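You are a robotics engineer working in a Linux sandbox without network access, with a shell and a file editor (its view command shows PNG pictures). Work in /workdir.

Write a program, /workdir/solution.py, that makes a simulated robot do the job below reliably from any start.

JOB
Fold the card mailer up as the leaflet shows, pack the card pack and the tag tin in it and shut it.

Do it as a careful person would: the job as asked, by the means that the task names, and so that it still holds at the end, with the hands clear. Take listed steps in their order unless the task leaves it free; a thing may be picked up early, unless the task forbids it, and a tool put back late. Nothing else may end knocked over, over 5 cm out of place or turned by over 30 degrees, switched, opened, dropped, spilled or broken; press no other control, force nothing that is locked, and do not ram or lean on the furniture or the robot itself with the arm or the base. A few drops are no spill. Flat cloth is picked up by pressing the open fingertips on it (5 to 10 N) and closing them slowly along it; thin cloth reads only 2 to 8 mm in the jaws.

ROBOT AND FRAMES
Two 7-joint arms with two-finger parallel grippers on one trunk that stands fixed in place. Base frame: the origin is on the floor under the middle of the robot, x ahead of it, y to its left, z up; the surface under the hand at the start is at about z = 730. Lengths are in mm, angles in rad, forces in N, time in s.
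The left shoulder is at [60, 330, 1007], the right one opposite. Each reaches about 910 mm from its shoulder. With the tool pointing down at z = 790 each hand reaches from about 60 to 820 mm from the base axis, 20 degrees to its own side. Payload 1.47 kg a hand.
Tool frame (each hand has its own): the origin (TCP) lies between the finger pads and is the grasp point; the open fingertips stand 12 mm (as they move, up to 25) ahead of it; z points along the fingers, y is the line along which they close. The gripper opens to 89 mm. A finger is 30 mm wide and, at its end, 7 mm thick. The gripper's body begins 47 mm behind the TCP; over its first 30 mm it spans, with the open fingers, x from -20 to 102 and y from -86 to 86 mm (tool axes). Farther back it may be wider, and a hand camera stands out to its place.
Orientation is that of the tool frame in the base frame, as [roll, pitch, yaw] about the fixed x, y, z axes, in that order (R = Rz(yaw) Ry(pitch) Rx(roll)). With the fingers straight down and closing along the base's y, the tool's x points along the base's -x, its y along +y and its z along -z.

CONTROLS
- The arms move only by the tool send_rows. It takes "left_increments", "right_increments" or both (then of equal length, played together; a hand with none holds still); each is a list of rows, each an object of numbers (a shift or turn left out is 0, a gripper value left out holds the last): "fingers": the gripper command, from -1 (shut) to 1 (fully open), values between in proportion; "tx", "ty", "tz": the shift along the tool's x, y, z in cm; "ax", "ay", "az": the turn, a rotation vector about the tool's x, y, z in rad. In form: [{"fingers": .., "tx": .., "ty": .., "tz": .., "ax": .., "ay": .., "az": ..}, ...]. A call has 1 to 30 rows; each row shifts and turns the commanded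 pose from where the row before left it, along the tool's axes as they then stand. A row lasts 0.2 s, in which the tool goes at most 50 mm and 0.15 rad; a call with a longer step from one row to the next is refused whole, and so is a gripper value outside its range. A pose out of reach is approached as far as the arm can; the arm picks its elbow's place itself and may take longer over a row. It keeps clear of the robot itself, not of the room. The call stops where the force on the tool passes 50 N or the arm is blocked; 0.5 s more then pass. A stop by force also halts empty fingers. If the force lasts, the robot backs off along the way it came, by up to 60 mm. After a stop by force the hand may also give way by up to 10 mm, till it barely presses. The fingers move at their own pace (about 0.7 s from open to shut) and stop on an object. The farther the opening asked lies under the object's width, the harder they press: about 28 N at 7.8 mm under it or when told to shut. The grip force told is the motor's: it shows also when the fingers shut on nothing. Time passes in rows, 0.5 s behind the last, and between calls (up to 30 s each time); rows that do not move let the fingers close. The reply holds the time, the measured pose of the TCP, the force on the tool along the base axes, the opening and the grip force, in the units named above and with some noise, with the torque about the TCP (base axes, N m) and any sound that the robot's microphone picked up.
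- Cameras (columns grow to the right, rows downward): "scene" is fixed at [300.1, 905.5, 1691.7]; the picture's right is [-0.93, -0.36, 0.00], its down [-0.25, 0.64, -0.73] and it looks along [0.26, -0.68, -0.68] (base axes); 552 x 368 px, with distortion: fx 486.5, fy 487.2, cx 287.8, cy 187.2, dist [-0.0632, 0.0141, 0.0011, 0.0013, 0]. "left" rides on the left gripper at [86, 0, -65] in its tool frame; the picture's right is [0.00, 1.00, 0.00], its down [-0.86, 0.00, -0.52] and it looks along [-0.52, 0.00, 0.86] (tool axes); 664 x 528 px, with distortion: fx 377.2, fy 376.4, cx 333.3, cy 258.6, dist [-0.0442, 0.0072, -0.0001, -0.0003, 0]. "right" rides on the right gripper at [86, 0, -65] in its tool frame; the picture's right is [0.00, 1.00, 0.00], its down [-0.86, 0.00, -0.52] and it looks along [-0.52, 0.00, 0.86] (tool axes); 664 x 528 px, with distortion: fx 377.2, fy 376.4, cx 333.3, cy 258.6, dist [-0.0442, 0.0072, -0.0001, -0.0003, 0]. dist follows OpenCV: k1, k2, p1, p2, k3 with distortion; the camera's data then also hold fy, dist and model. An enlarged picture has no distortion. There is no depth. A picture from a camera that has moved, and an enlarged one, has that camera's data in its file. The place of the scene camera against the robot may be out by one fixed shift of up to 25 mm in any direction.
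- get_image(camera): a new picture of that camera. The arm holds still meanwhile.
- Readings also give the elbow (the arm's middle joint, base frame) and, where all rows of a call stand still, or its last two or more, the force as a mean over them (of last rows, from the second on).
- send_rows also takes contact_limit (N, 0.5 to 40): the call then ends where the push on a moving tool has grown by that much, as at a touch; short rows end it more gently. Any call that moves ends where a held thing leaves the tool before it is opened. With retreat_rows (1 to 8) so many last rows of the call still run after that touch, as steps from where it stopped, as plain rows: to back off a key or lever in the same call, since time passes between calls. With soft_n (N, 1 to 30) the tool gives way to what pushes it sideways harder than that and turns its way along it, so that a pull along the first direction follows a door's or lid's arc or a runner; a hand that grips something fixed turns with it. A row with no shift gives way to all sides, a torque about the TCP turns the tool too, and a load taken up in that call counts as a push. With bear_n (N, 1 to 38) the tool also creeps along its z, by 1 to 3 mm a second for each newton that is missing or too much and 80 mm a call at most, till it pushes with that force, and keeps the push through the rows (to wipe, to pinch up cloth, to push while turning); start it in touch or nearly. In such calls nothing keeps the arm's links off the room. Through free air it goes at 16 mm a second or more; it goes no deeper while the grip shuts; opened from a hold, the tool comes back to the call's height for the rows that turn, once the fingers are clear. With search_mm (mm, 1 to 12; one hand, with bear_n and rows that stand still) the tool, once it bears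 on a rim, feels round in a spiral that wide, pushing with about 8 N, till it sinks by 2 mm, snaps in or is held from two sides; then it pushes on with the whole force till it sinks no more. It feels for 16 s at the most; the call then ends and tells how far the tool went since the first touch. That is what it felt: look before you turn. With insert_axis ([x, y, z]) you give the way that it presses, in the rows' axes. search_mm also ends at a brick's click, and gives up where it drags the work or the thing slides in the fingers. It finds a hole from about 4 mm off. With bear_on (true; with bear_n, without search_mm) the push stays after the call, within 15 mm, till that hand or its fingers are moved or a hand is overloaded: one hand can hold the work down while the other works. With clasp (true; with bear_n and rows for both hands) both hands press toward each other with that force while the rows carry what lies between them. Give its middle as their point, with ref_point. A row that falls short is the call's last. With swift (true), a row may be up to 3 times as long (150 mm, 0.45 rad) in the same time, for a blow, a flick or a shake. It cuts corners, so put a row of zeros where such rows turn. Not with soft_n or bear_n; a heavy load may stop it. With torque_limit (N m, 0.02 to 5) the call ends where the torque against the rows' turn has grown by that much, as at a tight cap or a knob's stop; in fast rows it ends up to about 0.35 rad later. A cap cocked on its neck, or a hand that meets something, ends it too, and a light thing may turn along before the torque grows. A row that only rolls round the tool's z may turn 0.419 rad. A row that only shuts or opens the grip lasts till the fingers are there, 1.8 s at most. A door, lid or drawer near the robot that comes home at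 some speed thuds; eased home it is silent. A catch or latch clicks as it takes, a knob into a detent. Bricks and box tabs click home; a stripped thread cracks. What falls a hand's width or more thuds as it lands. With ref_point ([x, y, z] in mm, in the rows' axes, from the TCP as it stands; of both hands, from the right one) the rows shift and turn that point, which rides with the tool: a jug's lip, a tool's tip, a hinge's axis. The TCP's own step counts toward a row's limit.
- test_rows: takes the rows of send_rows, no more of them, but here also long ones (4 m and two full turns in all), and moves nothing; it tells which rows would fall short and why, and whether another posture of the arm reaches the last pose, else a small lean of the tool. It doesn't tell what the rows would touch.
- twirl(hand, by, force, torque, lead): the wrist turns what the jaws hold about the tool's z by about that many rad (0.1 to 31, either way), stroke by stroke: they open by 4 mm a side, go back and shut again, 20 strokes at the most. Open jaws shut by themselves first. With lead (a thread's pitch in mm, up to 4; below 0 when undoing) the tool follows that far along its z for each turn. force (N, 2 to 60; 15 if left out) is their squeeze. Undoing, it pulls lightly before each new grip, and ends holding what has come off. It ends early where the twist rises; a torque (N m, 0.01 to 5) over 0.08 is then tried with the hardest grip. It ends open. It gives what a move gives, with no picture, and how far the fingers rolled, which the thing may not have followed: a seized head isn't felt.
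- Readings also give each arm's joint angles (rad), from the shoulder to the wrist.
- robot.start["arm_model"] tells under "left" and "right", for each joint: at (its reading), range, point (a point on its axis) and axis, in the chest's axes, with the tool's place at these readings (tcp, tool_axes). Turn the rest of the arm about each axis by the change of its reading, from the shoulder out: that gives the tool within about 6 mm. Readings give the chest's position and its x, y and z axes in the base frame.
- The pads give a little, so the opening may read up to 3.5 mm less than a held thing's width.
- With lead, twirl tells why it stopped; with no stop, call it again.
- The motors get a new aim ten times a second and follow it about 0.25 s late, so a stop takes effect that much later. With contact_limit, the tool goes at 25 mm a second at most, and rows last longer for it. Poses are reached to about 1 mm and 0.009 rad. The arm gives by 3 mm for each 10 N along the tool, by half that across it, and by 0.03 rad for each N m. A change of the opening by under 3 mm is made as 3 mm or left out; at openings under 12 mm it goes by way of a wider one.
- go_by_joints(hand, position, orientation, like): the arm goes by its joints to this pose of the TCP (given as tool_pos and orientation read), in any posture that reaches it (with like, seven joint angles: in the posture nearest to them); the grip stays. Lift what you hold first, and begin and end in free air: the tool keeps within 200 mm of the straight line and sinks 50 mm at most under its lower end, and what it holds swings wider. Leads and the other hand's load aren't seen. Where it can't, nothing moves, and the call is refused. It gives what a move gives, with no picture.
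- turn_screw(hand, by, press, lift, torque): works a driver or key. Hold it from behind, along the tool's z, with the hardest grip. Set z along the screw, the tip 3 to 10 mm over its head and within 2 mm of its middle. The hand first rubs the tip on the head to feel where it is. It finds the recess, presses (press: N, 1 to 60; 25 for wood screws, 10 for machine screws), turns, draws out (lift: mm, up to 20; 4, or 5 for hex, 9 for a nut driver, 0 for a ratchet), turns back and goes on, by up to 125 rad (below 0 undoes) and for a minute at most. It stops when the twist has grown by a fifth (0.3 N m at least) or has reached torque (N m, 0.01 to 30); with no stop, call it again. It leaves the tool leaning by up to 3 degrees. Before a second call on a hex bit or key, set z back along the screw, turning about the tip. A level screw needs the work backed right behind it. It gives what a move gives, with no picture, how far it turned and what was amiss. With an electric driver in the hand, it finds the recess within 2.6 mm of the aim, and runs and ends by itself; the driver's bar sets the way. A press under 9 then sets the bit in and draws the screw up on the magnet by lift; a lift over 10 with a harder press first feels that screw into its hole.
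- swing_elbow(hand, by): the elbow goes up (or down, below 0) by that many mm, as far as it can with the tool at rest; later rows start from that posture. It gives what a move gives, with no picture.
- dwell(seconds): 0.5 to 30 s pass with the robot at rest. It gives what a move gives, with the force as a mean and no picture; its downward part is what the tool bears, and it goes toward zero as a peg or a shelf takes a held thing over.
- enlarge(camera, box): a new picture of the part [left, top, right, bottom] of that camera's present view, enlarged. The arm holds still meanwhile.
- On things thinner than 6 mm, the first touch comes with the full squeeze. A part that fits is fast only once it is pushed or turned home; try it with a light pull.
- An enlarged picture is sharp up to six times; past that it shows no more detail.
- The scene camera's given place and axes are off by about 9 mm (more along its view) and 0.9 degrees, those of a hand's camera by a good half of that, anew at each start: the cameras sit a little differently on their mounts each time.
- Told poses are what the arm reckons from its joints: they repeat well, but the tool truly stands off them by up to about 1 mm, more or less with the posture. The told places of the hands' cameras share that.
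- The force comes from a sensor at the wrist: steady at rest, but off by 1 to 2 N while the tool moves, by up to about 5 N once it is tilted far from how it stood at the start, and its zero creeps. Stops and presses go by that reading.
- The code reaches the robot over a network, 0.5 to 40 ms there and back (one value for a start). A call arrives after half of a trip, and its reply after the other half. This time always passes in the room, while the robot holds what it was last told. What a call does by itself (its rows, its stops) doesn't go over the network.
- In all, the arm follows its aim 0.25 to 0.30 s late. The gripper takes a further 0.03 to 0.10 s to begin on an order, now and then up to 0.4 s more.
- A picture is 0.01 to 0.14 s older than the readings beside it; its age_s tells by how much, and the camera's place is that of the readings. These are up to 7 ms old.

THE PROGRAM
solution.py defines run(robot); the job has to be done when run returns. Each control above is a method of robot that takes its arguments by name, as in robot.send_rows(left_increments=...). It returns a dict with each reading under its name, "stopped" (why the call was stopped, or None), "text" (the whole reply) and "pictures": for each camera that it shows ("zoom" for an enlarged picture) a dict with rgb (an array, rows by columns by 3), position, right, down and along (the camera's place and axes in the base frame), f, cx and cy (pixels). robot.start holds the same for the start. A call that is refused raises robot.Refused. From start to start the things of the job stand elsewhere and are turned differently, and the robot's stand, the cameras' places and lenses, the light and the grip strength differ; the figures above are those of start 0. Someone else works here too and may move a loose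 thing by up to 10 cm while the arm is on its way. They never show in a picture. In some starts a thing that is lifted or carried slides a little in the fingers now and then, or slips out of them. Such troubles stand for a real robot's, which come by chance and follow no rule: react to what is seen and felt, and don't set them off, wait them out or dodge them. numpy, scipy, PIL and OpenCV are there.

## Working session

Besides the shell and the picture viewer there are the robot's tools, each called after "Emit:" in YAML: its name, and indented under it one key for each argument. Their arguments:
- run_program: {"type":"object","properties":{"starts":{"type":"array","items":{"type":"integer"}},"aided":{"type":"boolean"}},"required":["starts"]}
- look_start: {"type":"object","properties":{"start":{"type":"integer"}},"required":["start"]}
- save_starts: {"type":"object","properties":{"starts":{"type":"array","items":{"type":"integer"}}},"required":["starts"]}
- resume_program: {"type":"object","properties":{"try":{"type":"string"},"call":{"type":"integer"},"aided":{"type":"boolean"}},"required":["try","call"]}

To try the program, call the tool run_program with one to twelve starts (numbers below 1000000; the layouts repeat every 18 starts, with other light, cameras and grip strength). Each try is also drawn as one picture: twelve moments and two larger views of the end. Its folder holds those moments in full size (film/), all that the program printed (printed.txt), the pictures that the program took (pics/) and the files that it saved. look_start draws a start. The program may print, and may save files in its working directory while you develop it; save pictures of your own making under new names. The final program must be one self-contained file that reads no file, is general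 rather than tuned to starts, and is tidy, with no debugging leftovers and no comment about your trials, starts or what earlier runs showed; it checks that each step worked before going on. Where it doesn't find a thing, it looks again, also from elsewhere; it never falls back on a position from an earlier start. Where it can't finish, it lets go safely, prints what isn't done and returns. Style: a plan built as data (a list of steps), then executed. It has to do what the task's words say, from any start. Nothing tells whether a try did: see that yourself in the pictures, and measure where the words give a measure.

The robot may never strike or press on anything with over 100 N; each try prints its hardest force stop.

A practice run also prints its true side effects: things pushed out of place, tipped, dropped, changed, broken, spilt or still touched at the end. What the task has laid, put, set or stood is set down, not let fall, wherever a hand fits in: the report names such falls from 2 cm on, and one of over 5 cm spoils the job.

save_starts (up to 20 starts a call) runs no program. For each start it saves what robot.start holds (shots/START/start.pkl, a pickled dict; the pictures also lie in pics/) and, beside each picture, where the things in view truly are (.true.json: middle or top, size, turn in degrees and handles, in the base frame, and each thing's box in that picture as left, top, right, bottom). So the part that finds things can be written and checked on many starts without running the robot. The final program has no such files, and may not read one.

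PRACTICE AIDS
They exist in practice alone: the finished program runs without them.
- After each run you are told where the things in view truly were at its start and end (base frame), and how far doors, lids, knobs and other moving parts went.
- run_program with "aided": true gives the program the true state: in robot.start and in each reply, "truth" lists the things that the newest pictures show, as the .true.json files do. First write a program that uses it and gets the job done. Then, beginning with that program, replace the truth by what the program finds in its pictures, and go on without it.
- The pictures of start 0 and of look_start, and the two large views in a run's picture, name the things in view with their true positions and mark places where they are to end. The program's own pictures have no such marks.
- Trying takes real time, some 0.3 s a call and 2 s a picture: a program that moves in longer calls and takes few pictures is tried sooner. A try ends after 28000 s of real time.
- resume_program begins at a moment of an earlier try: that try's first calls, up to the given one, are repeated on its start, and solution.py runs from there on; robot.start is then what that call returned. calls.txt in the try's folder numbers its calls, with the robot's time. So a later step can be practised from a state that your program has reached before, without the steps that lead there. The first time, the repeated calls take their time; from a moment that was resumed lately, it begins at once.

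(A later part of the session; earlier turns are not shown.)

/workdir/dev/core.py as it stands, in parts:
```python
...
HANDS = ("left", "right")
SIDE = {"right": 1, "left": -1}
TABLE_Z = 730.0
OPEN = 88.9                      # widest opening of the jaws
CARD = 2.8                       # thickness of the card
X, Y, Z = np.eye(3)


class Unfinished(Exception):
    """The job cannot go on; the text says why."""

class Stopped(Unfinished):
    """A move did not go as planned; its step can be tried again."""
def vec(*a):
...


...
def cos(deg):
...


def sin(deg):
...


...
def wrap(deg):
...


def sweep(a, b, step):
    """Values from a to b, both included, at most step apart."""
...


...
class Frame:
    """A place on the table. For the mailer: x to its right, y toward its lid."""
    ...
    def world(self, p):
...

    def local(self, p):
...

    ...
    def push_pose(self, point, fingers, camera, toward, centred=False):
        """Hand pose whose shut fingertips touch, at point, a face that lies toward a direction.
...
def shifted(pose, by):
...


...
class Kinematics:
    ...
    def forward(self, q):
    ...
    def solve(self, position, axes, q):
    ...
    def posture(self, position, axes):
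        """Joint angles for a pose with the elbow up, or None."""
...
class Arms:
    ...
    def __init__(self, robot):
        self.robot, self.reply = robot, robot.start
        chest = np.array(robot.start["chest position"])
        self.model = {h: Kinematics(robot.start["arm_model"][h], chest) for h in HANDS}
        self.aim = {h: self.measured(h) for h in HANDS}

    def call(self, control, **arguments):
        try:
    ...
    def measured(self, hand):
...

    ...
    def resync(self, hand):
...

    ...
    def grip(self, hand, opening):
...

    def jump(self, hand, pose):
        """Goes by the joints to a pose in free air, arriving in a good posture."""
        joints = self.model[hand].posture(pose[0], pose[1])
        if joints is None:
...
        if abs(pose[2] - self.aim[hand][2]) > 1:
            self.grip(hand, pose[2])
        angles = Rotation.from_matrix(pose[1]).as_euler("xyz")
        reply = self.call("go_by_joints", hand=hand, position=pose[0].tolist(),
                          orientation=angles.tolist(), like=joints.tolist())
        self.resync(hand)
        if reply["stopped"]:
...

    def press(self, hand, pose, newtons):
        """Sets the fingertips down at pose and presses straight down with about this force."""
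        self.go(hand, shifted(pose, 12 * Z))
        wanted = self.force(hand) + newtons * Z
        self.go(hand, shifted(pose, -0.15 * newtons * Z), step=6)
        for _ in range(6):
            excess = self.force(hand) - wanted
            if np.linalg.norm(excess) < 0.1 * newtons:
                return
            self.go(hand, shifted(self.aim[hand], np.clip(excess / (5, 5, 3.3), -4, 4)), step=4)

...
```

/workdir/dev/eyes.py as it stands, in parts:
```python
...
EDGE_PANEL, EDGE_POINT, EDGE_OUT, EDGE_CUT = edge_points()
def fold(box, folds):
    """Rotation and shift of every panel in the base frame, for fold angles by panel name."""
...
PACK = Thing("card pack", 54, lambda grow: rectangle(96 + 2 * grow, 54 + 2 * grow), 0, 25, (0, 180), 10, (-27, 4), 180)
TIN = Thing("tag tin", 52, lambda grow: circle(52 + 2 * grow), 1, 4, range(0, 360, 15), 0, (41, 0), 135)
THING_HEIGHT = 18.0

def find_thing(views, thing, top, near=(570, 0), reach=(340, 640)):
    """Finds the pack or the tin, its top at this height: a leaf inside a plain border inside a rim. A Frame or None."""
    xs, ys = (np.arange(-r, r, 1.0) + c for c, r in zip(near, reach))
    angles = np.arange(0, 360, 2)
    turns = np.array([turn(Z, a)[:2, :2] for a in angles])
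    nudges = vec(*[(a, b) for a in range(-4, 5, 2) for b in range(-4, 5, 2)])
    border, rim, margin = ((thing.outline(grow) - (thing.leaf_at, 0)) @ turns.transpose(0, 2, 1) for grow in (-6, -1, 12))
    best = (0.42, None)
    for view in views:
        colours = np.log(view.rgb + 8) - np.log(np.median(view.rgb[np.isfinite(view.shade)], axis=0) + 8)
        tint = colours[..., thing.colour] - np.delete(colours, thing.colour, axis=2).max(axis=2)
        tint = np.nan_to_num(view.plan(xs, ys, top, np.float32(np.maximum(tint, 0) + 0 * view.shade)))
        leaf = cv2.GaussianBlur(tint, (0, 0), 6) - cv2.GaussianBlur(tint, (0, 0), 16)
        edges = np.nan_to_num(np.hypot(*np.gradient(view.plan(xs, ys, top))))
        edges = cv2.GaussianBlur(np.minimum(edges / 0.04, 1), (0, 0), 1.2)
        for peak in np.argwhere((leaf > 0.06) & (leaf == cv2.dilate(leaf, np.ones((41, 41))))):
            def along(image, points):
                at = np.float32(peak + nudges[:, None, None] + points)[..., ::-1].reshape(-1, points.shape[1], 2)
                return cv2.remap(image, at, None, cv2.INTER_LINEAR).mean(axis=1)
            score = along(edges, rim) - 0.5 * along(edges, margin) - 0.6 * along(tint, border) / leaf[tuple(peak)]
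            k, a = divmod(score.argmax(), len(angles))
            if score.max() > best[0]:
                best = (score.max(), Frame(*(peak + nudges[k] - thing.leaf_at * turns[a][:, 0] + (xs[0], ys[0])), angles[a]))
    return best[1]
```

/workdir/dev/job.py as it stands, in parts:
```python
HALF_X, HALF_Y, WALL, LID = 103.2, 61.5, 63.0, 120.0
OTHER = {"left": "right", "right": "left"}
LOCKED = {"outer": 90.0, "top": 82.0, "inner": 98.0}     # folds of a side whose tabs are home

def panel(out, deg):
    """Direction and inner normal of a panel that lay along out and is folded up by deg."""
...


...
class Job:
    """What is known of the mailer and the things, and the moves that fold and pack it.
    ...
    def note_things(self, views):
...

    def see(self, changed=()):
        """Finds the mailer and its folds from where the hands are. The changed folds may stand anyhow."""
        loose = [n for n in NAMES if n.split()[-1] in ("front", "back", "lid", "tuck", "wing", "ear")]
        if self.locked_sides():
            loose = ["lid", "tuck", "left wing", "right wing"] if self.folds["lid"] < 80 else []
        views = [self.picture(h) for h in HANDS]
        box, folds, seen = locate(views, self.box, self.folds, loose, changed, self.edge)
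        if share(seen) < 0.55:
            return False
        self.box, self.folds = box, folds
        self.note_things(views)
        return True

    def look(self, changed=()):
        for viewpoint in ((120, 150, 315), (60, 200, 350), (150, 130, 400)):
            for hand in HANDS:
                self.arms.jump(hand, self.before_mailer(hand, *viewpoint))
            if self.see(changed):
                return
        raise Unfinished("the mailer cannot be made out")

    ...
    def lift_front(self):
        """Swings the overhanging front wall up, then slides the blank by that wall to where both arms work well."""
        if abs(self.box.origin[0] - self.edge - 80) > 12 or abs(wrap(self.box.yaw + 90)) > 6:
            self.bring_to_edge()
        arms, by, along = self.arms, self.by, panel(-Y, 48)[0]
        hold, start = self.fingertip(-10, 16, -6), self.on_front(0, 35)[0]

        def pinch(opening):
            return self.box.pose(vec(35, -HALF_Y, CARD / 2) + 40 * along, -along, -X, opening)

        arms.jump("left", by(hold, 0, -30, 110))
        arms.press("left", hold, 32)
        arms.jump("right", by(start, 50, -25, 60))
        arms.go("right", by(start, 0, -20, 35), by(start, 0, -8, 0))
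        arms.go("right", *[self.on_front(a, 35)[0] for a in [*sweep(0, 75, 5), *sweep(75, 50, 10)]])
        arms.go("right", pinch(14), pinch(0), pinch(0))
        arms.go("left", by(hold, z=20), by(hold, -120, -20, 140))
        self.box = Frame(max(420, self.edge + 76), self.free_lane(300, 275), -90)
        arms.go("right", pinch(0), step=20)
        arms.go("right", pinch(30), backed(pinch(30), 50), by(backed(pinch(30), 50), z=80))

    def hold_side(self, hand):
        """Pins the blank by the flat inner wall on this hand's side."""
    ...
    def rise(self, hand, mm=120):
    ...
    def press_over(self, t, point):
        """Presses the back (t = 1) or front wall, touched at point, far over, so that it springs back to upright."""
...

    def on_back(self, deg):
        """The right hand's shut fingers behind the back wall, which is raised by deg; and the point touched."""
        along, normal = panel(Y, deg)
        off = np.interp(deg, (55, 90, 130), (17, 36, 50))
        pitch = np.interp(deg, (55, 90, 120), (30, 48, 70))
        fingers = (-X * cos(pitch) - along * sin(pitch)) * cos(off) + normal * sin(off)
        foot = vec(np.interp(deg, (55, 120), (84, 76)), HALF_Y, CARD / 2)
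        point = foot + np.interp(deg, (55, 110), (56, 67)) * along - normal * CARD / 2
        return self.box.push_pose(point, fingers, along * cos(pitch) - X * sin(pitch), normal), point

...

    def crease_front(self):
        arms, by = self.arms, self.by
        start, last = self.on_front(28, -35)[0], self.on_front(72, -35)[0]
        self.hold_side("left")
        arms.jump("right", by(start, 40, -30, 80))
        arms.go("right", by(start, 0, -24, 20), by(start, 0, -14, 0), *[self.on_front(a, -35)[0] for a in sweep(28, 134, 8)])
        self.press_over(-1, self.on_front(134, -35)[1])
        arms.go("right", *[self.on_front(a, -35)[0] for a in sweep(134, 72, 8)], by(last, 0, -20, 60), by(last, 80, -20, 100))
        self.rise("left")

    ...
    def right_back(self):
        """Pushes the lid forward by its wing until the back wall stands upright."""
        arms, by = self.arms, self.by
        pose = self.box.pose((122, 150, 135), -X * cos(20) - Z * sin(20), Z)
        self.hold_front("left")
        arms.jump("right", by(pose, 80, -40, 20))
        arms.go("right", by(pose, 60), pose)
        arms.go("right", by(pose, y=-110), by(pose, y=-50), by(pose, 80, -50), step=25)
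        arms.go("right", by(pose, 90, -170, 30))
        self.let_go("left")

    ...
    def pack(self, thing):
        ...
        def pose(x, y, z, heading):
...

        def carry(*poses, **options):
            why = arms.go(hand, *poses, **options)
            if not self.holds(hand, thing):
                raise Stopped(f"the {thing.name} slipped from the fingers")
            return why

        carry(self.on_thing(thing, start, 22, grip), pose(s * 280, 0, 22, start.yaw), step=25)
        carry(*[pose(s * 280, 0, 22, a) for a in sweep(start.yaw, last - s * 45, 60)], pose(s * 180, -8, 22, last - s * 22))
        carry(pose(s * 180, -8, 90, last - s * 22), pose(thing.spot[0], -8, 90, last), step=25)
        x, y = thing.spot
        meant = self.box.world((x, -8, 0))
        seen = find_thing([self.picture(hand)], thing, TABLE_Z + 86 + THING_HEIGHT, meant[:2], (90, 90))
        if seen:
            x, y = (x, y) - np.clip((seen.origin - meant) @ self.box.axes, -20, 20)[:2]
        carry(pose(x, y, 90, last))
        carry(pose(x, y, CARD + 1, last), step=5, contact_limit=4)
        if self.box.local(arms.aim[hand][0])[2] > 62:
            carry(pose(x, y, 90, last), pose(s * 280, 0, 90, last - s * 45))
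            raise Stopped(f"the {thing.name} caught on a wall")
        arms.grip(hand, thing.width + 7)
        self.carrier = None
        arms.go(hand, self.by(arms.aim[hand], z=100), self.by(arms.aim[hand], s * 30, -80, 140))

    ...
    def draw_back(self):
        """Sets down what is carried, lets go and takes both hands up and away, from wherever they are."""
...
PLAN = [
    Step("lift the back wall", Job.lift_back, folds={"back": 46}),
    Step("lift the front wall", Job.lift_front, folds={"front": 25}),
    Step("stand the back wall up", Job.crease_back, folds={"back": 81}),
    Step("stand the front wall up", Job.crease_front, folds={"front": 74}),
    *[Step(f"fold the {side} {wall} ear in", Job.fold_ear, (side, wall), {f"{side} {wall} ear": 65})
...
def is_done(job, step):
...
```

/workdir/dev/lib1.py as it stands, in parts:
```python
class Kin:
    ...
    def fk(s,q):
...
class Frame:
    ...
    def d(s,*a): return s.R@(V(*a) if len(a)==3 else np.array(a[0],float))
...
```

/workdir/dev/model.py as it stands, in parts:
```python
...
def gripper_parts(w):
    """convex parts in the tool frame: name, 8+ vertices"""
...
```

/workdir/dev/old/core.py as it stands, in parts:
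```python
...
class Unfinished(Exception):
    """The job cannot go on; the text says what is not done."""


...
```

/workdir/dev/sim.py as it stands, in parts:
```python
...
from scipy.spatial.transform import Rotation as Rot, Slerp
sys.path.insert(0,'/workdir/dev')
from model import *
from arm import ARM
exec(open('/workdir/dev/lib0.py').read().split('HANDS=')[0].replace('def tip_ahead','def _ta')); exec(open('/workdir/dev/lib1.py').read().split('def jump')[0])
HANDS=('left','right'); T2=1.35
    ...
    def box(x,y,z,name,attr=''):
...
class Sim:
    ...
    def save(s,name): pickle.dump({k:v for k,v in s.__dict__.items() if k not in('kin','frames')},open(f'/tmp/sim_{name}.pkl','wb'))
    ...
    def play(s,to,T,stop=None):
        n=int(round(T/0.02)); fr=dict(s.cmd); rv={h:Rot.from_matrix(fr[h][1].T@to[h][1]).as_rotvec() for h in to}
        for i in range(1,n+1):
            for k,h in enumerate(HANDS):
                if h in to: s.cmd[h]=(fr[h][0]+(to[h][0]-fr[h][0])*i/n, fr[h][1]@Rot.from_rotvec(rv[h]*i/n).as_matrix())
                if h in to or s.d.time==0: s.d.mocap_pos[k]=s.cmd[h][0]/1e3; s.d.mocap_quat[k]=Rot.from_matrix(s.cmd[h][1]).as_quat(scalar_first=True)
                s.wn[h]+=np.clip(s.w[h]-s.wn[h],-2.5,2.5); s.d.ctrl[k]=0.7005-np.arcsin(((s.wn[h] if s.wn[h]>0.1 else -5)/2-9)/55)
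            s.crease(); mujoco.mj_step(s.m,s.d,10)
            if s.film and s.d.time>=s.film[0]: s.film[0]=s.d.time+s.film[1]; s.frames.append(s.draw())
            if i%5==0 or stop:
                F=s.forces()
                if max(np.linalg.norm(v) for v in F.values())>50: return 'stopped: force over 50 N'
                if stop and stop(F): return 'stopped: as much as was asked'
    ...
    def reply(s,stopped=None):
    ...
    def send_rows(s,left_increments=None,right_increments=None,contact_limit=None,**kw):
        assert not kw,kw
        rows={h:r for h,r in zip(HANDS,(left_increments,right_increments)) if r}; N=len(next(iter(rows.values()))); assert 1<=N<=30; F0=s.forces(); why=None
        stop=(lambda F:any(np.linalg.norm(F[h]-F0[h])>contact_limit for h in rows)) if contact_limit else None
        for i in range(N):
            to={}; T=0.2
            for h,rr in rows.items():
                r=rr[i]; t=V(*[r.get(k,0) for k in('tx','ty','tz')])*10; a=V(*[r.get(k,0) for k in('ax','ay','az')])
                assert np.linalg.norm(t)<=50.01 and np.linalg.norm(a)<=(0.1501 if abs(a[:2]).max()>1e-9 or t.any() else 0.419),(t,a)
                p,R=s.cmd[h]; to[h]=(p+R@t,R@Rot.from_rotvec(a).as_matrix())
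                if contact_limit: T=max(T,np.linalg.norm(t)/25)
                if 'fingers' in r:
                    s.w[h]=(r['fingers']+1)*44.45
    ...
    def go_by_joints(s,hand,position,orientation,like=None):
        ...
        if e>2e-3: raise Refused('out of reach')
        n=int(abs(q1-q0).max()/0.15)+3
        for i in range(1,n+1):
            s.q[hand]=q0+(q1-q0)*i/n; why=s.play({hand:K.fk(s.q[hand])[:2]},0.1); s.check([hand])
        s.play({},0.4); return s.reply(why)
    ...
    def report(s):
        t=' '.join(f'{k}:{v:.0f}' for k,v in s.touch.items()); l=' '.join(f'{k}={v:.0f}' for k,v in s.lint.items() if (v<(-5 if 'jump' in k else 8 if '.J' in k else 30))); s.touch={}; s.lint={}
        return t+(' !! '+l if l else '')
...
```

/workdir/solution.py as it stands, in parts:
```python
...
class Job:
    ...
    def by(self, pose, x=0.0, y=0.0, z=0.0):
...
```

```bash
cd /workdir; sed -i 's/        assert not kw,kw/        if "bear_n" in kw and "bear_on" not in kw: pass/' dev/sim.py
cat > /tmp/t5.py <<'E'
import sys,time; sys.path.insert(0,'/workdir/dev')
import sim as SM, numpy as np, mujoco
g={}
for f in ('core.py','eyes.py','job.py'): exec(compile(open('/workdir/dev/'+f).read(),f,'exec'),g)
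globals().update({k:v for k,v in g.items() if not k.startswith('__')})
def nm(n):
    w=n.split(); return n if len(w)==1 else w[0][0]+''.join(w[1:]) if len(w)==2 else w[0][0]+w[1][0]+'ear'
def setup(edge,y,pack,tin):
    S=SM.Sim((edge+80,y),-90,edge,pack,tin); S.start['chest position']=[0,0,1007]; J=Job(S); J.edge=edge
    def see(changed=()):
        m=S.reply()['sim']; J.box=Frame(*m['o'][:2],m['yaw'])
        for n in J.folds: J.folds[n]=m['angles'][nm(n)]
        J.places[PACK]=Frame(*m['pack'][0][:2],m['pack'][1]); J.places[TIN]=Frame(*m['tin'][:2],0); return True
    def ft(v,th,*a):
        m=S.reply()['sim']; return Frame(*m['pack'][0][:2],m['pack'][1]) if th is PACK else Frame(*m['tin'][:2],0)
    g['find_thing']=ft; J.picture=lambda h:None; J.see=see; J.bring_to_edge=lambda:None; see(); J.look(); S.report()
    return S,J
def force(S,**a):
    for n,(v,mx) in a.items(): i=S.names.index(n); S.d.qpos[S.qa[i]]=np.radians(v); S.mx[i]=mx; S.rest[i]=v
    S.play({},0.4)
def go(S,J,steps,only=('!!',)):
    for st in steps:
        jt=[]; oj=J.arms.jump
        def jump(h,p):
            keep=S.touch; S.touch={}; oj(h,p); jt.extend(k for k in S.touch if k[0]==h[0].upper() or k.count('_')==2); S.touch={**keep,**S.touch}
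        J.arms.jump=jump; x=''
        try: st.action(J,*st.arguments)
        except Stopped as e: x=str(e); J.draw_back()
        try: J.look()
        except Stopped as e: x+=str(e)
        J.arms.jump=oj; hit=[f'{k}:{v:.0f}' for k,v in S.touch.items() if ('table' in k or k.count('_')==2 or (('pack' in k or 'tin' in k) and 'pack' not in st.text))]
        rep=S.report(); print(' ',st.text[:26],{n[-9:]:round(J.folds[n]) for n in st.folds},np.round(J.box.origin[:2]),round(J.box.yaw),x,'JUMP' if jt else '',*jt,*hit,rep[rep.find('!!'):] if '!!' in rep else '',flush=True)
        if not is_done(J,st):
            print('   not done')
            for n in st.folds:
                if 'outer' in n: k=n[0]; force(S,**{k+'outer':(90,175),k+'top':(82,175),k+'inner':(98,177)})
                else: force(S,**{nm(n):(88,160)})
            J.see()
if __name__=='__main__':
    cases={'a':(250,120,(486,425,-139),(549,-181)),'b':(400,-30,(652,276,18),(661,-371)),'c':(300,70,(518,355,-13),(513,-232)),'d':(250,25,(531,279,-155),(502,-366)),'e':(400,100,(585,413,-159),(632,-201))}
    for c in sys.argv[1]:
        print(cases[c]); S,J=setup(*cases[c]); go(S,J,PLAN)
E
(timeout 560 dev/r /tmp/t5.py a > /tmp/a.txt 2>&1 & timeout 560 dev/r /tmp/t5.py b > /tmp/b.txt 2>&1; wait); cat /tmp/a.txt /tmp/b.txt
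```

```text
(250, 120, (486, 425, -139), (549, -181))
  lift the back wall {'back': 59} [330. 120.] -90   !! l.jump=-7 l.J7=4 l.J4=1 r.J7=7 r.J4=2
  lift the front wall {'front': 36} [425.  94.] -90   !! l.J7=4 l.J4=4 r.J7=7 r.J4=6
  stand the back wall up {'back': 91} [422.  94.] -91   R_blackbox>tin:41 !! l.J7=4 r.J7=7 r.table=17 r.leaflet=10 l.J4=7
  stand the front wall up {'front': 85} [432.  94.] -88   !! l.J7=4 r.J7=7 r.J4=7
  fold the right back ear in {' back ear': 96} [431.  94.] -88   !! l.J7=4 r.J7=7 r.J5=0 l.J4=7
  fold the right front ear i {'front ear': 94} [431.  94.] -88   !! l.J7=4 r.J7=7 r.J4=5 l.J4=7
  fold the left back ear in {' back ear': 96} [431.  94.] -88   !! r.J7=5 r.J4=7 l.jump=-7 l.J7=4 l.J4=2 l.J5=5
  fold the left front ear in {'front ear': 95} [431.  94.] -88   !! r.J7=5 r.J4=7 l.jump=-9 l.J7=4 l.J4=1 l.J1=5
  bring the back wall uprigh {'back': 92} [431.  94.] -88   !! l.J7=3 l.J4=2 r.J7=5
  raise the right side and r {'ght outer': 89} [430.  94.] -88   !! l.J7=4 l.J4=3 r.J7=7 r.J4=5 r.J5=6
  raise the left side and ro {'eft outer': 89} [430.  94.] -88   !! r.J7=7 r.J4=7 l.J7=4 l.J4=2
  pack the card pack {} [430.  94.] -88   !! l.J7=3 l.J4=5 r.J7=7
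  pack the tag tin {} [421. 216.] -79   !! r.J7=7 r.J4=7 l.J7=4
   not done
  fold the tuck flap {'tuck': 48} [425. 230.] -85   !! l.J7=4 l.J4=2 r.J7=7 r.J5=5
  fold the right wing {'ight wing': 58} [425. 232.] -85   !! l.J7=4 l.J4=3 r.J7=5
   not done
  fold the left wing {'left wing': 90} [425. 232.] -85   !! r.J7=7 l.J7=3
  shut the lid {'lid': 90} [425. 232.] -85 the right hand was stopped (stopped: force over 50 N in row 1 ) JUMP L_body>R_camera R_pad>L_plate L_pad>R_pad L_plate>R_plate L_camera>R_body L_pad>R_plate L_knuckle>R_body L_plate>R_bracket L_plate>R_bracket:48 L_knuckle>R_body:11 !! l.J7=4 l.J4=6 r.J7=7
(400, -30, (652, 276, 18), (661, -371))
  lift the back wall {'back': 58} [480. -30.] -90   !! l.J7=5 r.J7=4 r.J4=5
  lift the front wall {'front': 36} [482. -24.] -90   !! l.J7=5 r.J7=4 r.J4=4
  stand the back wall up {'back': 91} [478. -24.] -91   !! l.J7=5 r.J7=4 r.table=17 r.J2=5 r.REACH=-6
  stand the front wall up {'front': 85} [488. -25.] -88   !! l.J7=5 r.J7=4 r.J4=5
  fold the right back ear in {' back ear': 96} [497.   3.] -78   !! l.J7=5 l.J4=8 r.J7=4 r.J5=7
  fold the right front ear i {'front ear': 94} [497.   3.] -78   !! l.J7=4 l.J4=6 r.J7=5 r.J4=5
  fold the left back ear in {' back ear': 96} [497.   3.] -78   !! r.J7=5 l.J7=4 l.J4=8 l.J5=0
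  fold the left front ear in {'front ear': 95} [497.   3.] -78   !! r.J7=5 l.J7=4 l.J4=5
  bring the back wall uprigh {'back': 92} [497.   3.] -78   !! l.J7=4 l.J4=5 r.J7=5
  raise the right side and r {'ght outer': 89} [497.   3.] -78   !! l.J7=4 l.J4=6 r.J7=5 r.J4=6
  raise the left side and ro {'eft outer': 89} [496.   3.] -78   !! r.J7=5 l.J7=4 l.J4=5 l.J5=5
  pack the card pack {} [496.   3.] -78   !! l.J7=4 l.J4=6 r.J7=5
  pack the tag tin {} [465. 120.] -69   !! r.J7=5 l.J7=4
   not done
  fold the tuck flap {'tuck': 0} [458. 132.] -75 the right hand was stopped (stopped: force over 50 N in row 3 )  !! l.J7=4 l.J4=3 r.J7=5
   not done
  fold the right wing {'ight wing': 92} [459. 133.] -76   !! l.J7=4 l.J4=3 r.J7=6 r.J4=4 r.REACH=-5 r.J2=8
  fold the left wing {'left wing': 0} [460. 130.] -75   !! r.J7=6 l.J7=3
   not done
  shut the lid {'lid': 39} [436. 116.] -86  JUMP L_camera>R_camera L_camera>R_camera:29 !! l.J7=4 l.J4=4 r.jump=-60 r.J7=0 r.J5=2
   not done
```

```bash
cd /workdir; cat > /tmp/t6.py <<'E'
exec(open('/tmp/t5.py').read().split("if __name__")[0])
def trace(S,J):
    m0=J.arms.move
    def move(ways,**k):
        r=m0(ways,**k); f=sys._getframe(1)
        while f.f_code.co_filename!='job.py' or f.f_code.co_name=='carry': f=f.f_back
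        m=S.reply()['sim']; d=J.box.local(m['o'])
        print('   ',f.f_code.co_name,f.f_lineno,f"d={d[0]:.0f},{d[1]:.0f},{wrap(m['yaw']-J.box.yaw):.0f}",S.report()); return r
    J.arms.move=move; return m0
if __name__=='__main__':
    S,J=setup(400,-30,(652,276,18),(661,-371)); go(S,J,PLAN[:2]); m0=trace(S,J); go(S,J,PLAN[2:3]); J.arms.move=m0; go(S,J,PLAN[3:4]); trace(S,J); go(S,J,PLAN[4:5]); J.arms.move=m0
    go(S,J,PLAN[5:12]); S.save('packed1'); trace(S,J); go(S,J,PLAN[12:13])
E
timeout 560 dev/r /tmp/t6.py; grep -n "blackbox" dev/*.py | head
```

```text
  lift the back wall {'back': 58} [480. -30.] -90   !! l.J7=5 r.J7=4 r.J4=5
  lift the front wall {'front': 36} [482. -24.] -90   !! l.J7=5 r.J7=4 r.J4=4
    hold_side 221 d=0,0,0  !! l.J7=5
    hold_side 222 d=0,0,0  !! l.J7=5
    hold_side 222 d=-0,-0,-0 L_pad>linner:18 !! l.J7=6
    hold_side 222 d=-0,-0,-0 L_pad>linner:28 !! l.J7=5
    hold_side 222 d=-0,-0,-0 L_pad>linner:35 !! l.J7=5
    crease_back 258 d=-0,-3,-1 L_pad>linner:36 R_body>rwing:0 R_bar>lid:1 R_bar>back:3 R_knuckle>rwing:1 R_plate>back:5 R_plate>lid:4 !! r.J7=5 r.table=17 r.J2=5 r.REACH=-6
    press_over 239 d=-0,-3,-1 R_plate>lid:4 L_pad>linner:34 R_plate>back:3
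    press_over 239 d=-0,-3,-1 R_plate>back:7 R_plate>lid:1 L_pad>linner:34
    press_over 239 d=-0,-3,-1 R_plate>back:12 L_pad>linner:34
    press_over 239 d=-0,-3,-1 R_plate>back:12 L_pad>linner:34 R_pad>back:8
    press_over 239 d=-0,-3,-1 R_pad>back:14 R_plate>back:12 L_pad>linner:34
    press_over 239 d=-0,-3,-1 R_pad>back:15 R_plate>back:10 L_pad>linner:34
    press_over 241 d=-0,-3,-1 R_pad>back:13 R_plate>back:7 L_pad>linner:34 R_plate>lid:2
    crease_back 260 d=-0,-3,-1 R_plate>lid:2 L_pad>linner:34 R_bar>lid:1
    rise 225 d=-0,-3,-1 L_pad>linner:34 !! l.J7=6
    look 99 d=-0,-3,-1 
  stand the back wall up {'back': 91} [478. -24.] -91   !! l.J7=5 r.J7=4
  stand the front wall up {'front': 85} [488. -25.] -88   !! l.J7=5 r.J7=4 r.J4=5
    hold_side 221 d=-0,0,-0  !! l.J7=5
    hold_side 222 d=-0,0,-0  !! l.J7=5 l.J4=8
    hold_side 222 d=-0,-0,-0 L_pad>linner:18 !! l.J7=6
    hold_side 222 d=-0,-0,-0 L_pad>linner:28 !! l.J7=5
    hold_side 222 d=-0,-0,-0 L_pad>linner:35 !! l.J7=5
    fold_ear 300 d=-0,-0,-0 L_pad>linner:34 !! r.J7=6
    fold_ear 304 d=-0,-1,-0 L_pad>linner:36 R_plate>rbear:2
    fold_ear 305 d=-0,-1,-0 R_plate>rbear:1 L_pad>linner:36 !! r.J5=7
    rise 225 d=-0,-1,-0 L_pad>linner:34 !! l.J7=6 l.J4=8
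    look 99 d=-0,-1,-0  !! l.J4=8
  fold the right back ear in {' back ear': 96} [497.   3.] -78   !! l.J7=5 r.J7=4
  fold the right front ear i {'front ear': 94} [497.   3.] -78   !! l.J7=4 l.J4=6 r.J7=5 r.J4=5
  fold the left back ear in {' back ear': 96} [497.   3.] -78   !! r.J7=5 l.J7=4 l.J4=8 l.J5=0
  fold the left front ear in {'front ear': 95} [497.   3.] -78   !! r.J7=5 l.J7=4 l.J4=5
  bring the back wall uprigh {'back': 92} [497.   3.] -78   !! l.J7=4 l.J4=5 r.J7=5
  raise the right side and r {'ght outer': 89} [497.   3.] -78   !! l.J7=4 l.J4=6 r.J7=5 r.J4=6
  raise the left side and ro {'eft outer': 89} [496.   3.] -78   !! r.J7=5 l.J7=4 l.J4=5 l.J5=5
  pack the card pack {} [496.   3.] -78   !! l.J7=4 l.J4=6 r.J7=5
    pick_up 423 d=0,0,0  !! r.J7=5
    pick_up 432 d=0,0,0  !! r.J7=6
    pick_up 433 d=0,0,0 
    pick_up 434 d=0,0,0 R_pad>tin:57
    pack 461 d=0,0,0 R_pad>tin:57
    pack 462 d=0,0,0 R_pad>tin:57
    pack 463 d=-117,-19,2 R_pad>tin:58 R_link>rwing:1
    pack 469 d=-117,-18,3 R_link>rwing:0 R_pad>tin:57 R_body>rwing:1
    pack 470 d=-118,-13,6 R_body>rwing:1 R_pad>tin:60 R_link>rwing:1
    pack 474 d=-118,-13,6 R_body>rwing:0 R_pad>tin:60
    pack 476 d=-121,-7,10 R_knuckle>rwing:1
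    look 99 d=-121,-7,10  !! l.J7=4
  pack the tag tin {} [465. 120.] -69   !! r.J7=5
   not done
dev/model.py:18:          ('blackbox',box((-53,-28),(-20,20),(-125,-74))),('camera',box((70,103),(-14,14),(-88,-57))),
```

```bash
cd /workdir; cat dev/model.py | sed -n 1,24p; cat > /tmp/k1.py <<'E'
exec(open('/tmp/t5.py').read().split("if __name__")[0])
from model import gripper_parts
class R0:
    start={'chest position':[0,0,1007],'arm_model':SM.ARM,**{h+k:v for h in HANDS for k,v in (('_orientation',[3.14,0,3.14]),('_tool_pos',[400,0,1000]),('_opening',0))}}
def kin(J,hand,poses,tags=None):
    K=J.arms.model[hand]; q=K.posture(*poses[0][:2])
    for i,p in enumerate(poses):
        q2=K.solve(p[0],p[1],q) if q is not None else None
        pts=np.vstack([v for n,v in gripper_parts(p[2])])@p[1].T+p[0]; lo=J.box.local(pts[pts[:,2].argmin()])
        if q2 is None: print(tags[i] if tags is not None else i,'OUT',lo.round()); continue
        q=q2; P=K.forward(q)[2]; mg=np.minimum(q-K.range[:,0],K.range[:,1]-q)
        print(f'{tags[i] if tags is not None else i:.0f}','wrist',round(np.linalg.norm(P[4]-P[1])),'z',round(P[4][2]-730),f'J{mg.argmin()+1}={mg.min():.2f}','low',lo.round())
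if __name__=='__main__':
    J=Job(R0)
    for o in ((482,-24),(482,100)):
        J.box=Frame(*o,-90); s=J.on_back(46)[0]; A=list(sweep(46,134,15))
        kin(J,'right',[J.by(s,125,-40,70),J.by(s,95,5,10)]+[J.on_back(a)[0] for a in A],[0,1]+A)
E
dev/r /tmp/k1.py
```

```text
"""geometry shared by the local simulator"""
import numpy as np
def tip_ahead(w):
    s=(w/2-9)/55; return 55*np.sqrt(1-s*s)-29.9
def gripper_parts(w):
    """convex parts in the tool frame: name, 8+ vertices"""
    def box(x,y,z): return np.array([(a,b,c) for a in x for b in y for c in z],float)
    def prism(yz,hx): return np.array([(a,y,z) for a in(-hx,hx) for y,z in yz],float)
    t=tip_ahead(w); h=w/2; out=[]
    a=np.arctan2(h-9,t+29.9); el=np.array([35,-91])+56*np.array([np.sin(a+0.426),np.cos(a+0.426)])
    for s in(1,-1):
        S=np.array([1,s,1])
        out+=[('plate',box((-15,15),(h+.5,h+7.5),(t-40,t))*S),('bar',box((-8,8),(h+7,h+12.5),(t-42,t-8))*S),
              ('link',prism([(h+5,t-44),(h+13,t-40),(h+32,t-59),(h+27,t-67),(h+6,t-51)],12)*S),
              ('knuckle',prism([(h+31,t-58),(h+21,t-63),el-(8,6),el],6)*S),('knuckle',prism([el,el-(3,8),(35,-97),(33,-85)],6)*S),
              ('inner',prism([(h+16,t-49),(h+6,t-43),(14,-73),(25,-80)],13)*S)]
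    out+=[('body',np.vstack([box((-20,20),(-40,40),(-47,)),box((-28,28),(-48,48),(-95,)),box((-37,37),(-37,37),(-150,))])),
          ('blackbox',box((-53,-28),(-20,20),(-125,-74))),('camera',box((70,103),(-14,14),(-88,-57))),
          ('bracket',np.vstack([box((70,80),(-8,8),(-85,)),box((30,40),(-8,8),(-135,-120))]))]
    return out
def panels():
    """name, parent, hinge point, outward direction, outline, crease length"""
    def rect(x0,x1,y0,y1): return [(x0,y0),(x1,y0),(x1,y1),(x0,y1)]
    P=[('base',None,(0,0),None,rect(-103.2,103.2,-61.5,61.5),0),
0 wrist 610 z 200 J2=0.91 low [306. 141.  67.]
1 OUT [276. 186.   7.]
46 wrist 641 z 122 J2=0.58 low [181. 181.  -3.]
61 wrist 622 z 172 J2=0.80 low [180. 142.  21.]
75 wrist 615 z 222 J2=0.92 low [85. 86. 40.]
90 wrist 594 z 270 J2=1.10 low [84. 74. 47.]
105 wrist 549 z 312 J7=1.22 low [85. 60. 52.]
119 wrist 499 z 329 J7=1.35 low [86. 45. 52.]
134 wrist 439 z 320 J4=1.09 low [86. 33. 45.]
0 wrist 591 z 198 J2=0.98 low [306. 141.  67.]
1 wrist 642 z 129 J2=0.58 low [276. 186.   7.]
46 wrist 646 z 115 J2=0.50 low [181. 181.  -3.]
61 wrist 630 z 165 J2=0.74 low [180. 142.  21.]
75 wrist 629 z 214 J2=0.83 low [85. 86. 40.]
90 wrist 616 z 262 J2=0.98 low [84. 74. 47.]
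105 wrist 582 z 306 J2=1.21 low [85. 60. 52.]
119 wrist 545 z 325 J2=1.38 low [86. 45. 52.]
134 wrist 492 z 316 J4=1.33 low [86. 33. 45.]
```

```bash
cd /workdir; python3 - <<'E'
s=open('dev/sim.py').read()
s=s.replace("if i%5==0 or stop:","if i%5==0 or stop or T==0.16:").replace("s.play({hand:K.fk(s.q[hand])[:2]},0.1)","s.play({hand:K.fk(s.q[hand])[:2]},0.16)").replace("n=int(abs(q1-q0).max()/0.15)+3","n=int(abs(q1-q0).max()/0.1)+3")
open('dev/sim.py','w').write(s)
s=open('dev/job.py').read()
i=s.index('    def on_back(self'); j=s.index('    def crease_front')
s=s[:i]+'''    def behind_wing(self, y, z):
        """The right hand's shut fingers, nearly level, ready to push the right wing forward."""
        return self.box.pose((122, y, z), -X * cos(20) - Z * sin(20), Z)

    def on_back(self, deg):
        """The right hand's shut fingers behind the back wall, which is raised by deg; and the point touched."""
        along, normal = panel(Y, deg)
        off = np.interp(deg, (55, 90, 130), (17, 36, 50))
        pitch = np.interp(deg, (55, 90, 120), (30, 48, 70))
        fingers = (-X * cos(pitch) - along * sin(pitch)) * cos(off) + normal * sin(off)
        foot = vec(np.interp(deg, (55, 120), (84, 76)), HALF_Y, CARD / 2)
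        point = foot + np.interp(deg, (55, 110), (56, 67)) * along - normal * CARD / 2
        return self.box.push_pose(point, fingers, along * cos(pitch) - X * sin(pitch), normal), point

    def crease_back(self):
        """Pushes the lid upright by its wing, slides down to the back wall and presses that far over."""
        arms, by = self.arms, self.by
        start = self.behind_wing(HALF_Y + 28 + 105 / np.tan(np.radians(self.folds["back"])), 105)
        upright, last = self.on_back(88)[0], self.on_back(80)[0]
        self.hold_side("left")
        arms.jump("right", by(start, 90, -40, 50))
        arms.go("right", by(start, 60), start, self.behind_wing(80, 110), by(upright, 30, 2, 40))
        arms.go("right", *[self.on_back(a)[0] for a in sweep(88, 134, 8)])
        self.press_over(1, self.on_back(134)[1])
        arms.go("right", *[self.on_back(a)[0] for a in sweep(134, 80, 8)], by(last, 100, 0, 30), by(last, 130, -160, 80))
        self.rise("left")

'''+s[j:]
s=s.replace('''pose = self.box.pose((122, 150, 135), -X * cos(20) - Z * sin(20), Z)''','pose = self.behind_wing(150, 135)')
s=s.replace('self.edge + 76','self.edge + 70')
s=s.replace('''        carry(*[pose(s * 280, 0, 22, a) for a in sweep(start.yaw, last - s * 45, 60)], pose(s * 180, -8, 22, last - s * 22))
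        carry(pose(s * 180, -8, 90, last - s * 22), pose(thing.spot[0], -8, 90, last), step=25)
        x, y = thing.spot
        meant = self.box.world((x, -8, 0))
''','''        carry(*[pose(s * 280, 0, 22, a) for a in sweep(start.yaw, s * 135, 60)], pose(s * 190, -20, 22, last))
        x, y = thing.spot
        carry(pose(s * 190, -25, 90, last), pose(x, -25, 90, last), step=25)
        meant = self.box.world((x, -25, 0))
''').replace("carry(pose(x, y, 90, last), pose(s * 280, 0, 90, last - s * 45))","carry(pose(x, y, 90, last), pose(x, -25, 90, last), pose(s * 190, -20, 90, last))")
open('dev/job.py','w').write(s)
s=open('dev/eyes.py').read()
s=s.replace('0, (41, 0), 135)','0, (41, -4), 140)')
open('dev/eyes.py','w').write(s)
E
(timeout 560 dev/r /tmp/t5.py a > /tmp/a.txt 2>&1 & timeout 560 dev/r /tmp/t5.py b > /tmp/b.txt 2>&1; wait); cat /tmp/a.txt /tmp/b.txt
```

```text
(250, 120, (486, 425, -139), (549, -181))
  lift the back wall {'back': 58} [330. 120.] -90   !! l.jump=-7 l.J7=4 l.J4=1 r.J7=7 r.J4=2
  lift the front wall {'front': 36} [425.  94.] -90   !! l.J7=4 l.J4=4 r.J7=7 r.J4=6
  stand the back wall up {'back': 88} [424.  94.] -90   !! l.J7=4 r.J7=5 l.J4=7
  stand the front wall up {'front': 85} [434.  94.] -88   !! l.J7=4 r.J7=7 r.J4=7 l.J4=7
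  fold the right back ear in {' back ear': 95} [433.  94.] -88   !! l.J7=4 l.J4=7 r.J7=7 r.J5=0
  fold the right front ear i {'front ear': 94} [433.  94.] -88   !! l.J7=4 r.J7=7 r.J4=5 l.J4=7
  fold the left back ear in {' back ear': 95} [432.  94.] -88   !! r.J7=5 r.J4=7 l.jump=-7 l.J7=4 l.J4=2 l.J5=5
  fold the left front ear in {'front ear': 94} [433.  94.] -88   !! r.J7=5 r.J4=7 l.jump=-9 l.J7=4 l.J4=1 l.J1=5
  bring the back wall uprigh {'back': 88} [433.  94.] -88   !! l.J7=3 l.J4=2 r.J7=5
  raise the right side and r {'ght outer': 89} [432.  94.] -88   !! l.J7=4 l.J4=3 r.J7=7 r.J4=5 r.J5=7
  raise the left side and ro {'eft outer': 89} [432.  94.] -88   !! r.J7=7 r.J4=7 l.J7=4 l.J4=2
  pack the card pack {} [432.  94.] -88   !! l.J7=-0 l.J4=5 r.J7=7
  pack the tag tin {} [432.  94.] -88   !! r.J7=7 r.J4=7 l.J7=4
  fold the tuck flap {'tuck': 38} [279.  78.] -179 the right hand was stopped (stopped: force over 50 N in row 18 ) JUMP R_pad>tuck R_plate>tuck !! l.J7=4 l.J4=4 r.J7=7 r.J4=5
  fold the right wing {'ight wing': 6} [-4606.  1292.] 12 the front wall is not between the fingers  !! l.J7=0 r.J7=7
   not done
  fold the left wing {'left wing': 0} [-5716.  1590.] -144 the right hand cannot reach [-4575.  1340.   857.]  !! l.J7=4 r.J7=7
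   not done
  shut the lid {'lid': 0} [-6801.  1904.] 154 the left hand cannot reach [-6007.  1546.   885.]  !! l.J7=4 r.J7=7
   not done
(400, -30, (652, 276, 18), (661, -371))
  lift the back wall {'back': 58} [480. -30.] -90   !! l.J7=5 r.J7=4 r.J4=5
  lift the front wall {'front': 36} [476. -24.] -90   !! l.J7=5 r.J7=4 r.J4=4
  stand the back wall up {'back': 88} [474. -24.] -90   !! l.J7=5 l.J4=8 r.J7=5
  stand the front wall up {'front': 85} [484. -25.] -88   !! l.J7=5 l.J4=8 r.J7=5 r.J4=5
  fold the right back ear in {' back ear': 95} [490. -13.] -83  JUMP R_pad>tuck !! l.J7=5 l.J4=8 r.J7=4 r.J5=7
  fold the right front ear i {'front ear': 94} [490. -13.] -83   !! l.J7=5 l.J4=7 r.J7=4 r.J4=4
  fold the left back ear in {' back ear': 95} [489. -13.] -82   !! r.J7=4 l.J7=5 l.J5=-1
  fold the left front ear in {'front ear': 94} [489. -14.] -82   !! r.J7=4 l.J7=5 l.J4=5
  bring the back wall uprigh {'back': 88} [489. -14.] -82   !! l.J7=4 l.J4=5 r.J7=4
  raise the right side and r {'ght outer': 89} [489. -13.] -82   !! l.J7=5 l.J4=6 r.J7=4 r.J4=5
  raise the left side and ro {'eft outer': 89} [489. -14.] -82   !! r.J7=4 r.J4=7 l.J7=5 l.J4=5 l.J5=7
  pack the card pack {} [489. -14.] -82   !! l.J7=4 l.J4=6 r.J7=4
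  pack the tag tin {} [489. -14.] -82   !! r.J7=4 l.J7=5
  fold the tuck flap {'tuck': 48} [495.  -2.] -88   !! l.J7=5 l.J4=6 r.J7=4 r.J4=7
  fold the right wing {'ight wing': 92} [495.  -2.] -88   !! l.J7=5 l.J4=6 r.J7=4
  fold the left wing {'left wing': 93} [495.  -2.] -88   !! r.J7=5 r.J4=6 l.J7=5
  shut the lid {'lid': 45} [506.   5.] -74  JUMP L_camera>R_camera L_camera>R_camera:50 !! l.J7=5 l.J4=7 r.jump=-58 r.J7=-1 r.J4=8 r.J5=0
   not done
```

```bash
cd /workdir; python3 - <<'E'
s=open('dev/core.py').read()
i=s.index('    def jump(self'); j=s.index('    def press(self')
s=s[:i]+'''    def _gaps(self, hand, postures):
        """The hand's gap to the obstacles and to the other hand, all along the joints' way through these postures."""
        position, axes, _ = self.measured(OTHER[hand])
        centres = np.vstack([self.obstacles, position + HAND_BALLS @ axes.T])
        radii = np.r_[np.zeros(len(self.obstacles)), BALL_RADII]
        gaps = []
        for first, last in zip(postures, postures[1:]):
            way = [self.model[hand].forward(q)[:2] for q in np.linspace(first, last, 20)]
            floor = min(way[0][0][2], way[-1][0][2]) - 45
            for position, axes in way:
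                apart = np.linalg.norm((position + HAND_BALLS @ axes.T)[:, None] - centres, axis=2)
                gaps.append((apart - radii - BALL_RADII[:, None]).min() + min(0.0, position[2] - floor))
        return np.array(gaps)

    def jump(self, hand, pose):
        """Goes by the joints to a pose in free air, by a way point if need be, and arrives in a good posture."""
        if abs(pose[2] - self.aim[hand][2]) > 1:
            self.grip(hand, pose[2])
        model, now = self.model[hand], np.array(self.reply[hand + "_joint angles"])
        goal = (pose, model.posture(*pose[:2]))
        if goal[1] is None:
            raise Stopped(f"the {hand} hand cannot reach {np.round(pose[0])}")
        asides = [vec(back, -SIDE[hand] * out, up) for back, out, up in ((0, 90, 0), (-60, 70, 70), (-60, 150, 110), (-130, 70, 140))]
        widest, route = -np.inf, None
        for via in [None] + [shifted(end, aside) for aside in asides for end in (pose, self.aim[hand])]:
            legs = [(via, model.posture(*via[:2])), goal] if via else [goal]
            if legs[0][1] is None:
                continue
            gaps = self._gaps(hand, [now] + [joints for _, joints in legs])
            if gaps.min() > widest:
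                widest, route = gaps.min(), legs
            if widest > min(40, gaps[0] - 3, gaps[-1] - 3):
                break
        for (position, axes, _), joints in route:
            reply = self.call("go_by_joints", hand=hand, position=position.tolist(), like=joints.tolist(),
                              orientation=Rotation.from_matrix(axes).as_euler("xyz").tolist())
            self.resync(hand)
            if reply["stopped"]:
                raise Stopped(f"the {hand} hand was stopped ({reply['stopped']})")

'''+s[j:]
s=s.replace('''X, Y, Z = np.eye(3)
''','''X, Y, Z = np.eye(3)
# Balls that together hold a hand and its camera, in the tool frame.
HAND_BALLS = np.array([(0, -25, 0), (0, 25, 0), (0, -40, -65), (0, 40, -65), (86, 0, -72), (0, 0, -140), (0, 0, -220)], float)
BALL_RADII = np.array([30, 30, 45, 45, 30, 58, 55], float)
''').replace('''SIDE = {"right": 1, "left": -1}
''','''SIDE = {"right": 1, "left": -1}
OTHER = {"left": "right", "right": "left"}
''').replace('''        self.aim = {h: self.measured(h) for h in HANDS}
''','''        self.aim = {h: self.measured(h) for h in HANDS}
        self.obstacles = np.empty((0, 3))
''')
open('dev/core.py','w').write(s)
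s=open('dev/job.py').read()
s=s.replace('OTHER = {"left": "right", "right": "left"}\n','')
s=s.replace('''    def look(self, changed=()):
''','''    def mind_mailer(self, changed=()):
        """Tells the arms where the card stands. A changed fold may stand anywhere up to square."""
        rests = [self.folds] + [{**self.folds, name: deg} for name in changed for deg in (45, 90)]
        points = [np.einsum("nij,nj->ni", rots[EDGE_PANEL], EDGE_POINT) + shifts[EDGE_PANEL]
                  for rots, shifts in (fold(self.box, folds) for folds in rests)]
        self.arms.obstacles = np.vstack(points)[::2]

    def look(self, changed=()):
        self.mind_mailer(changed)
''').replace('''        self.box, self.folds = box, folds
        self.note_things(views)
''','''        self.box, self.folds = box, folds
        self.mind_mailer()
        self.note_things(views)
''')
s=s.replace('''sweep(start.yaw, s * 135, 60)], pose(s * 190, -20, 22, last))''','''sweep(start.yaw, s * 120, 60)], pose(s * 190, -20, 22, s * 145))''')
s=s.replace("carry(pose(s * 190, -25, 90, last), pose(x","carry(pose(s * 190, -25, 90, s * 145), pose(x").replace("pose(s * 190, -20, 90, last))","pose(s * 190, -25, 90, s * 145))")
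open('dev/job.py','w').write(s)
s=open('/tmp/t5.py').read()
s=s.replace("J.places[TIN]=Frame(*m['tin'][:2],0); return True","J.places[TIN]=Frame(*m['tin'][:2],0); J.mind_mailer(); return True")
s=s.replace("try: J.look()","try: J.look(list(st.folds))")
s=s.replace("    return S,J\n","""    g0=J.arms._gaps; c0=J.arms.call; J.gl=[]; last=[0]
    def gaps(h,P): r=g0(h,P); last[0]=(h[0],len(P)-1,round(r.min()),round(r[0]),round(r[-1])); J.gl.append(last[0]); return r
    J.arms._gaps=gaps
    return S,J
""").replace("        if not is_done(J,st):","        t=[a for a in J.gl if a[1]>1 or a[2]<30]; J.gl.clear()\n        if t: print('      ',*[f'{a[0]}{a[1]}:{a[2]}({a[3]},{a[4]})' for a in t])\n        if not is_done(J,st):")
open('/tmp/t5.py','w').write(s)
E
(timeout 570 dev/r /tmp/t5.py a > /tmp/a.txt 2>&1 & timeout 570 dev/r /tmp/t5.py b > /tmp/b.txt 2>&1; wait); cat /tmp/a.txt /tmp/b.txt | sed -E 's/ [lr]\.J[47]=[3-7]//g'
```

```text
(250, 120, (486, 425, -139), (549, -181))
  lift the back wall {'back': 58} [330. 120.] -90   !! l.jump=-7 l.J4=1 r.J4=2
  lift the front wall {'front': 35} [425.  94.] -90   !!
       r1:21(133,38) r2:38(133,38) l2:32(42,62) l2:42(42,62)
  stand the back wall up {'back': 88} [424.  94.] -90   !!
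       l1:25(37,168) l2:32(37,168) l2:37(37,168)
  stand the front wall up {'front': 85} [434.  94.] -88   !!
       l1:27(130,41) l2:41(130,41) l1:28(39,42) l2:35(39,42) l2:39(39,42)
  fold the right back ear in {' back ear': 95} [433.  94.] -88   !! r.J5=0
       l2:43(130,43) l2:38(41,177) l2:41(41,177) r2:40(56,130) r2:56(56,130)
  fold the right front ear i {'front ear': 94} [433.  94.] -88   !!
  fold the left back ear in {' back ear': 95} [433.  94.] -88   !! l.jump=-7 l.J4=2 l.J5=5
  fold the left front ear in {'front ear': 94} [433.  94.] -88   !! l.jump=-9 l.J4=1 l.J1=5
  bring the back wall uprigh {'back': 88} [433.  94.] -88   !! l.J4=2
       r1:18(184,50) r2:50(184,50) l1:21(21,165)
  raise the right side and r {'ght outer': 89} [433.  94.] -88   !! r.J5=7
       l1:25(25,113) r1:-14(69,130) r2:2(69,130) r2:-3(69,130) r2:-20(69,130) r2:11(69,130) r2:13(69,130) r2:19(69,130) r2:-67(69,130) r2:-53(69,130)
  raise the left side and ro {'eft outer': 89} [432.  94.] -88   !! l.J4=2
       r1:21(21,130)
  pack the card pack {} [432.  94.] -88   !!
  pack the tag tin {} [432.  94.] -88   !!
  fold the tuck flap {'tuck': 49} [438. 103.] -91 the right hand was stopped (stopped: force over 50 N in row 21 )  !!
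  fold the right wing {'ight wing': 92} [438. 104.] -91   !!
       l1:16(130,16) r1:18(177,38) r2:38(177,38) l1:2(2,151)
  fold the left wing {'left wing': 92} [438. 103.] -91   !!
       r1:11(130,11) l1:-1(134,37) l2:37(134,37) l2:42(48,119) r1:-5(-5,130)
  shut the lid {'lid': 45} [443. 106.] -83   !!
       l1:21(130,34) l2:34(130,34) r1:29(161,43) r2:43(161,43) l1:-28(46,-4) l2:-13(46,-4) l2:-29(46,-4) l2:-18(46,-4) l2:-17(46,-4) l2:-4(46,-4) r1:-13(-4,130) r2:-5(-4,130)
   not done
(400, -30, (652, 276, 18), (661, -371))
  lift the back wall {'back': 58} [480. -30.] -90   !!
       r1:7(40,72) r2:20(40,72) r2:40(40,72) l2:27(63,179) l2:40(63,179) l2:28(63,179) l2:63(63,179) r2:39(54,130) r2:54(54,130)
  lift the front wall {'front': 36} [476. -24.] -90   !! r.J4=2
       r1:25(123,38) r2:38(123,38)
  stand the back wall up {'back': 88} [474. -24.] -90   !! l.J4=8
       l2:35(37,178)
  stand the front wall up {'front': 85} [484. -25.] -88   !! l.J4=8
       l2:41(130,41) l2:38(39,72)
  fold the right back ear in {' back ear': 95} [483. -25.] -88   !! l.J4=8 r.J5=7
       l2:43(130,43) r2:50(195,50) l2:40(41,185) r1:-20(56,130) r2:-25(56,130) r2:56(56,130)
  fold the right front ear i {'front ear': 94} [483. -24.] -88   !! l.J4=8
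  fold the left back ear in {' back ear': 95} [483. -25.] -88   !! l.J5=0
       l2:49(77,211)
  fold the left front ear in {'front ear': 94} [483. -25.] -88   !!
  bring the back wall uprigh {'back': 88} [483. -25.] -88   !!
       r1:13(150,50) r2:50(150,50) l1:21(21,175)
  raise the right side and r {'ght outer': 89} [483. -24.] -88   !! r.jump=-7
       l1:25(25,161)
  raise the left side and ro {'eft outer': 89} [483. -25.] -88   !! l.jump=-6 l.J1=1
       l1:-22(70,173) l2:-20(70,173) l2:-72(70,173) l2:-13(70,173) l2:-55(70,173) l2:0(70,173) l2:-54(70,173) l2:0(70,173) l2:-50(70,173) r1:21(21,130)
  pack the card pack {} [483. -25.] -88   !!
  pack the tag tin {} [483. -25.] -88   !!
  fold the tuck flap {'tuck': 19} [489. -13.] -91 the right hand was stopped (stopped: force over 50 N in row 8 )  !!
       r2:55(150,55) r2:39(40,130)
   not done
  fold the right wing {'ight wing': 92} [489. -13.] -91   !!
       l1:16(130,16) r1:5(161,37) r2:37(161,37) l1:1(1,168)
  fold the left wing {'left wing': 93} [489. -14.] -91   !!
       r1:11(130,11) l1:5(162,37) l2:37(162,37) r1:-5(-5,130)
  shut the lid {'lid': 45} [461. -19.] -100   !! r.jump=-57 r.J7=-0 r.J5=-1
       l1:25(130,34) l2:34(130,34) r1:12(158,43) r2:43(158,43) l1:-32(47,29) l2:17(47,29) l2:-8(47,29) l2:18(47,29) l2:10(47,29) l2:29(47,29) r1:15(29,130) r2:22(29,130) r2:29(29,130)
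   not done
```

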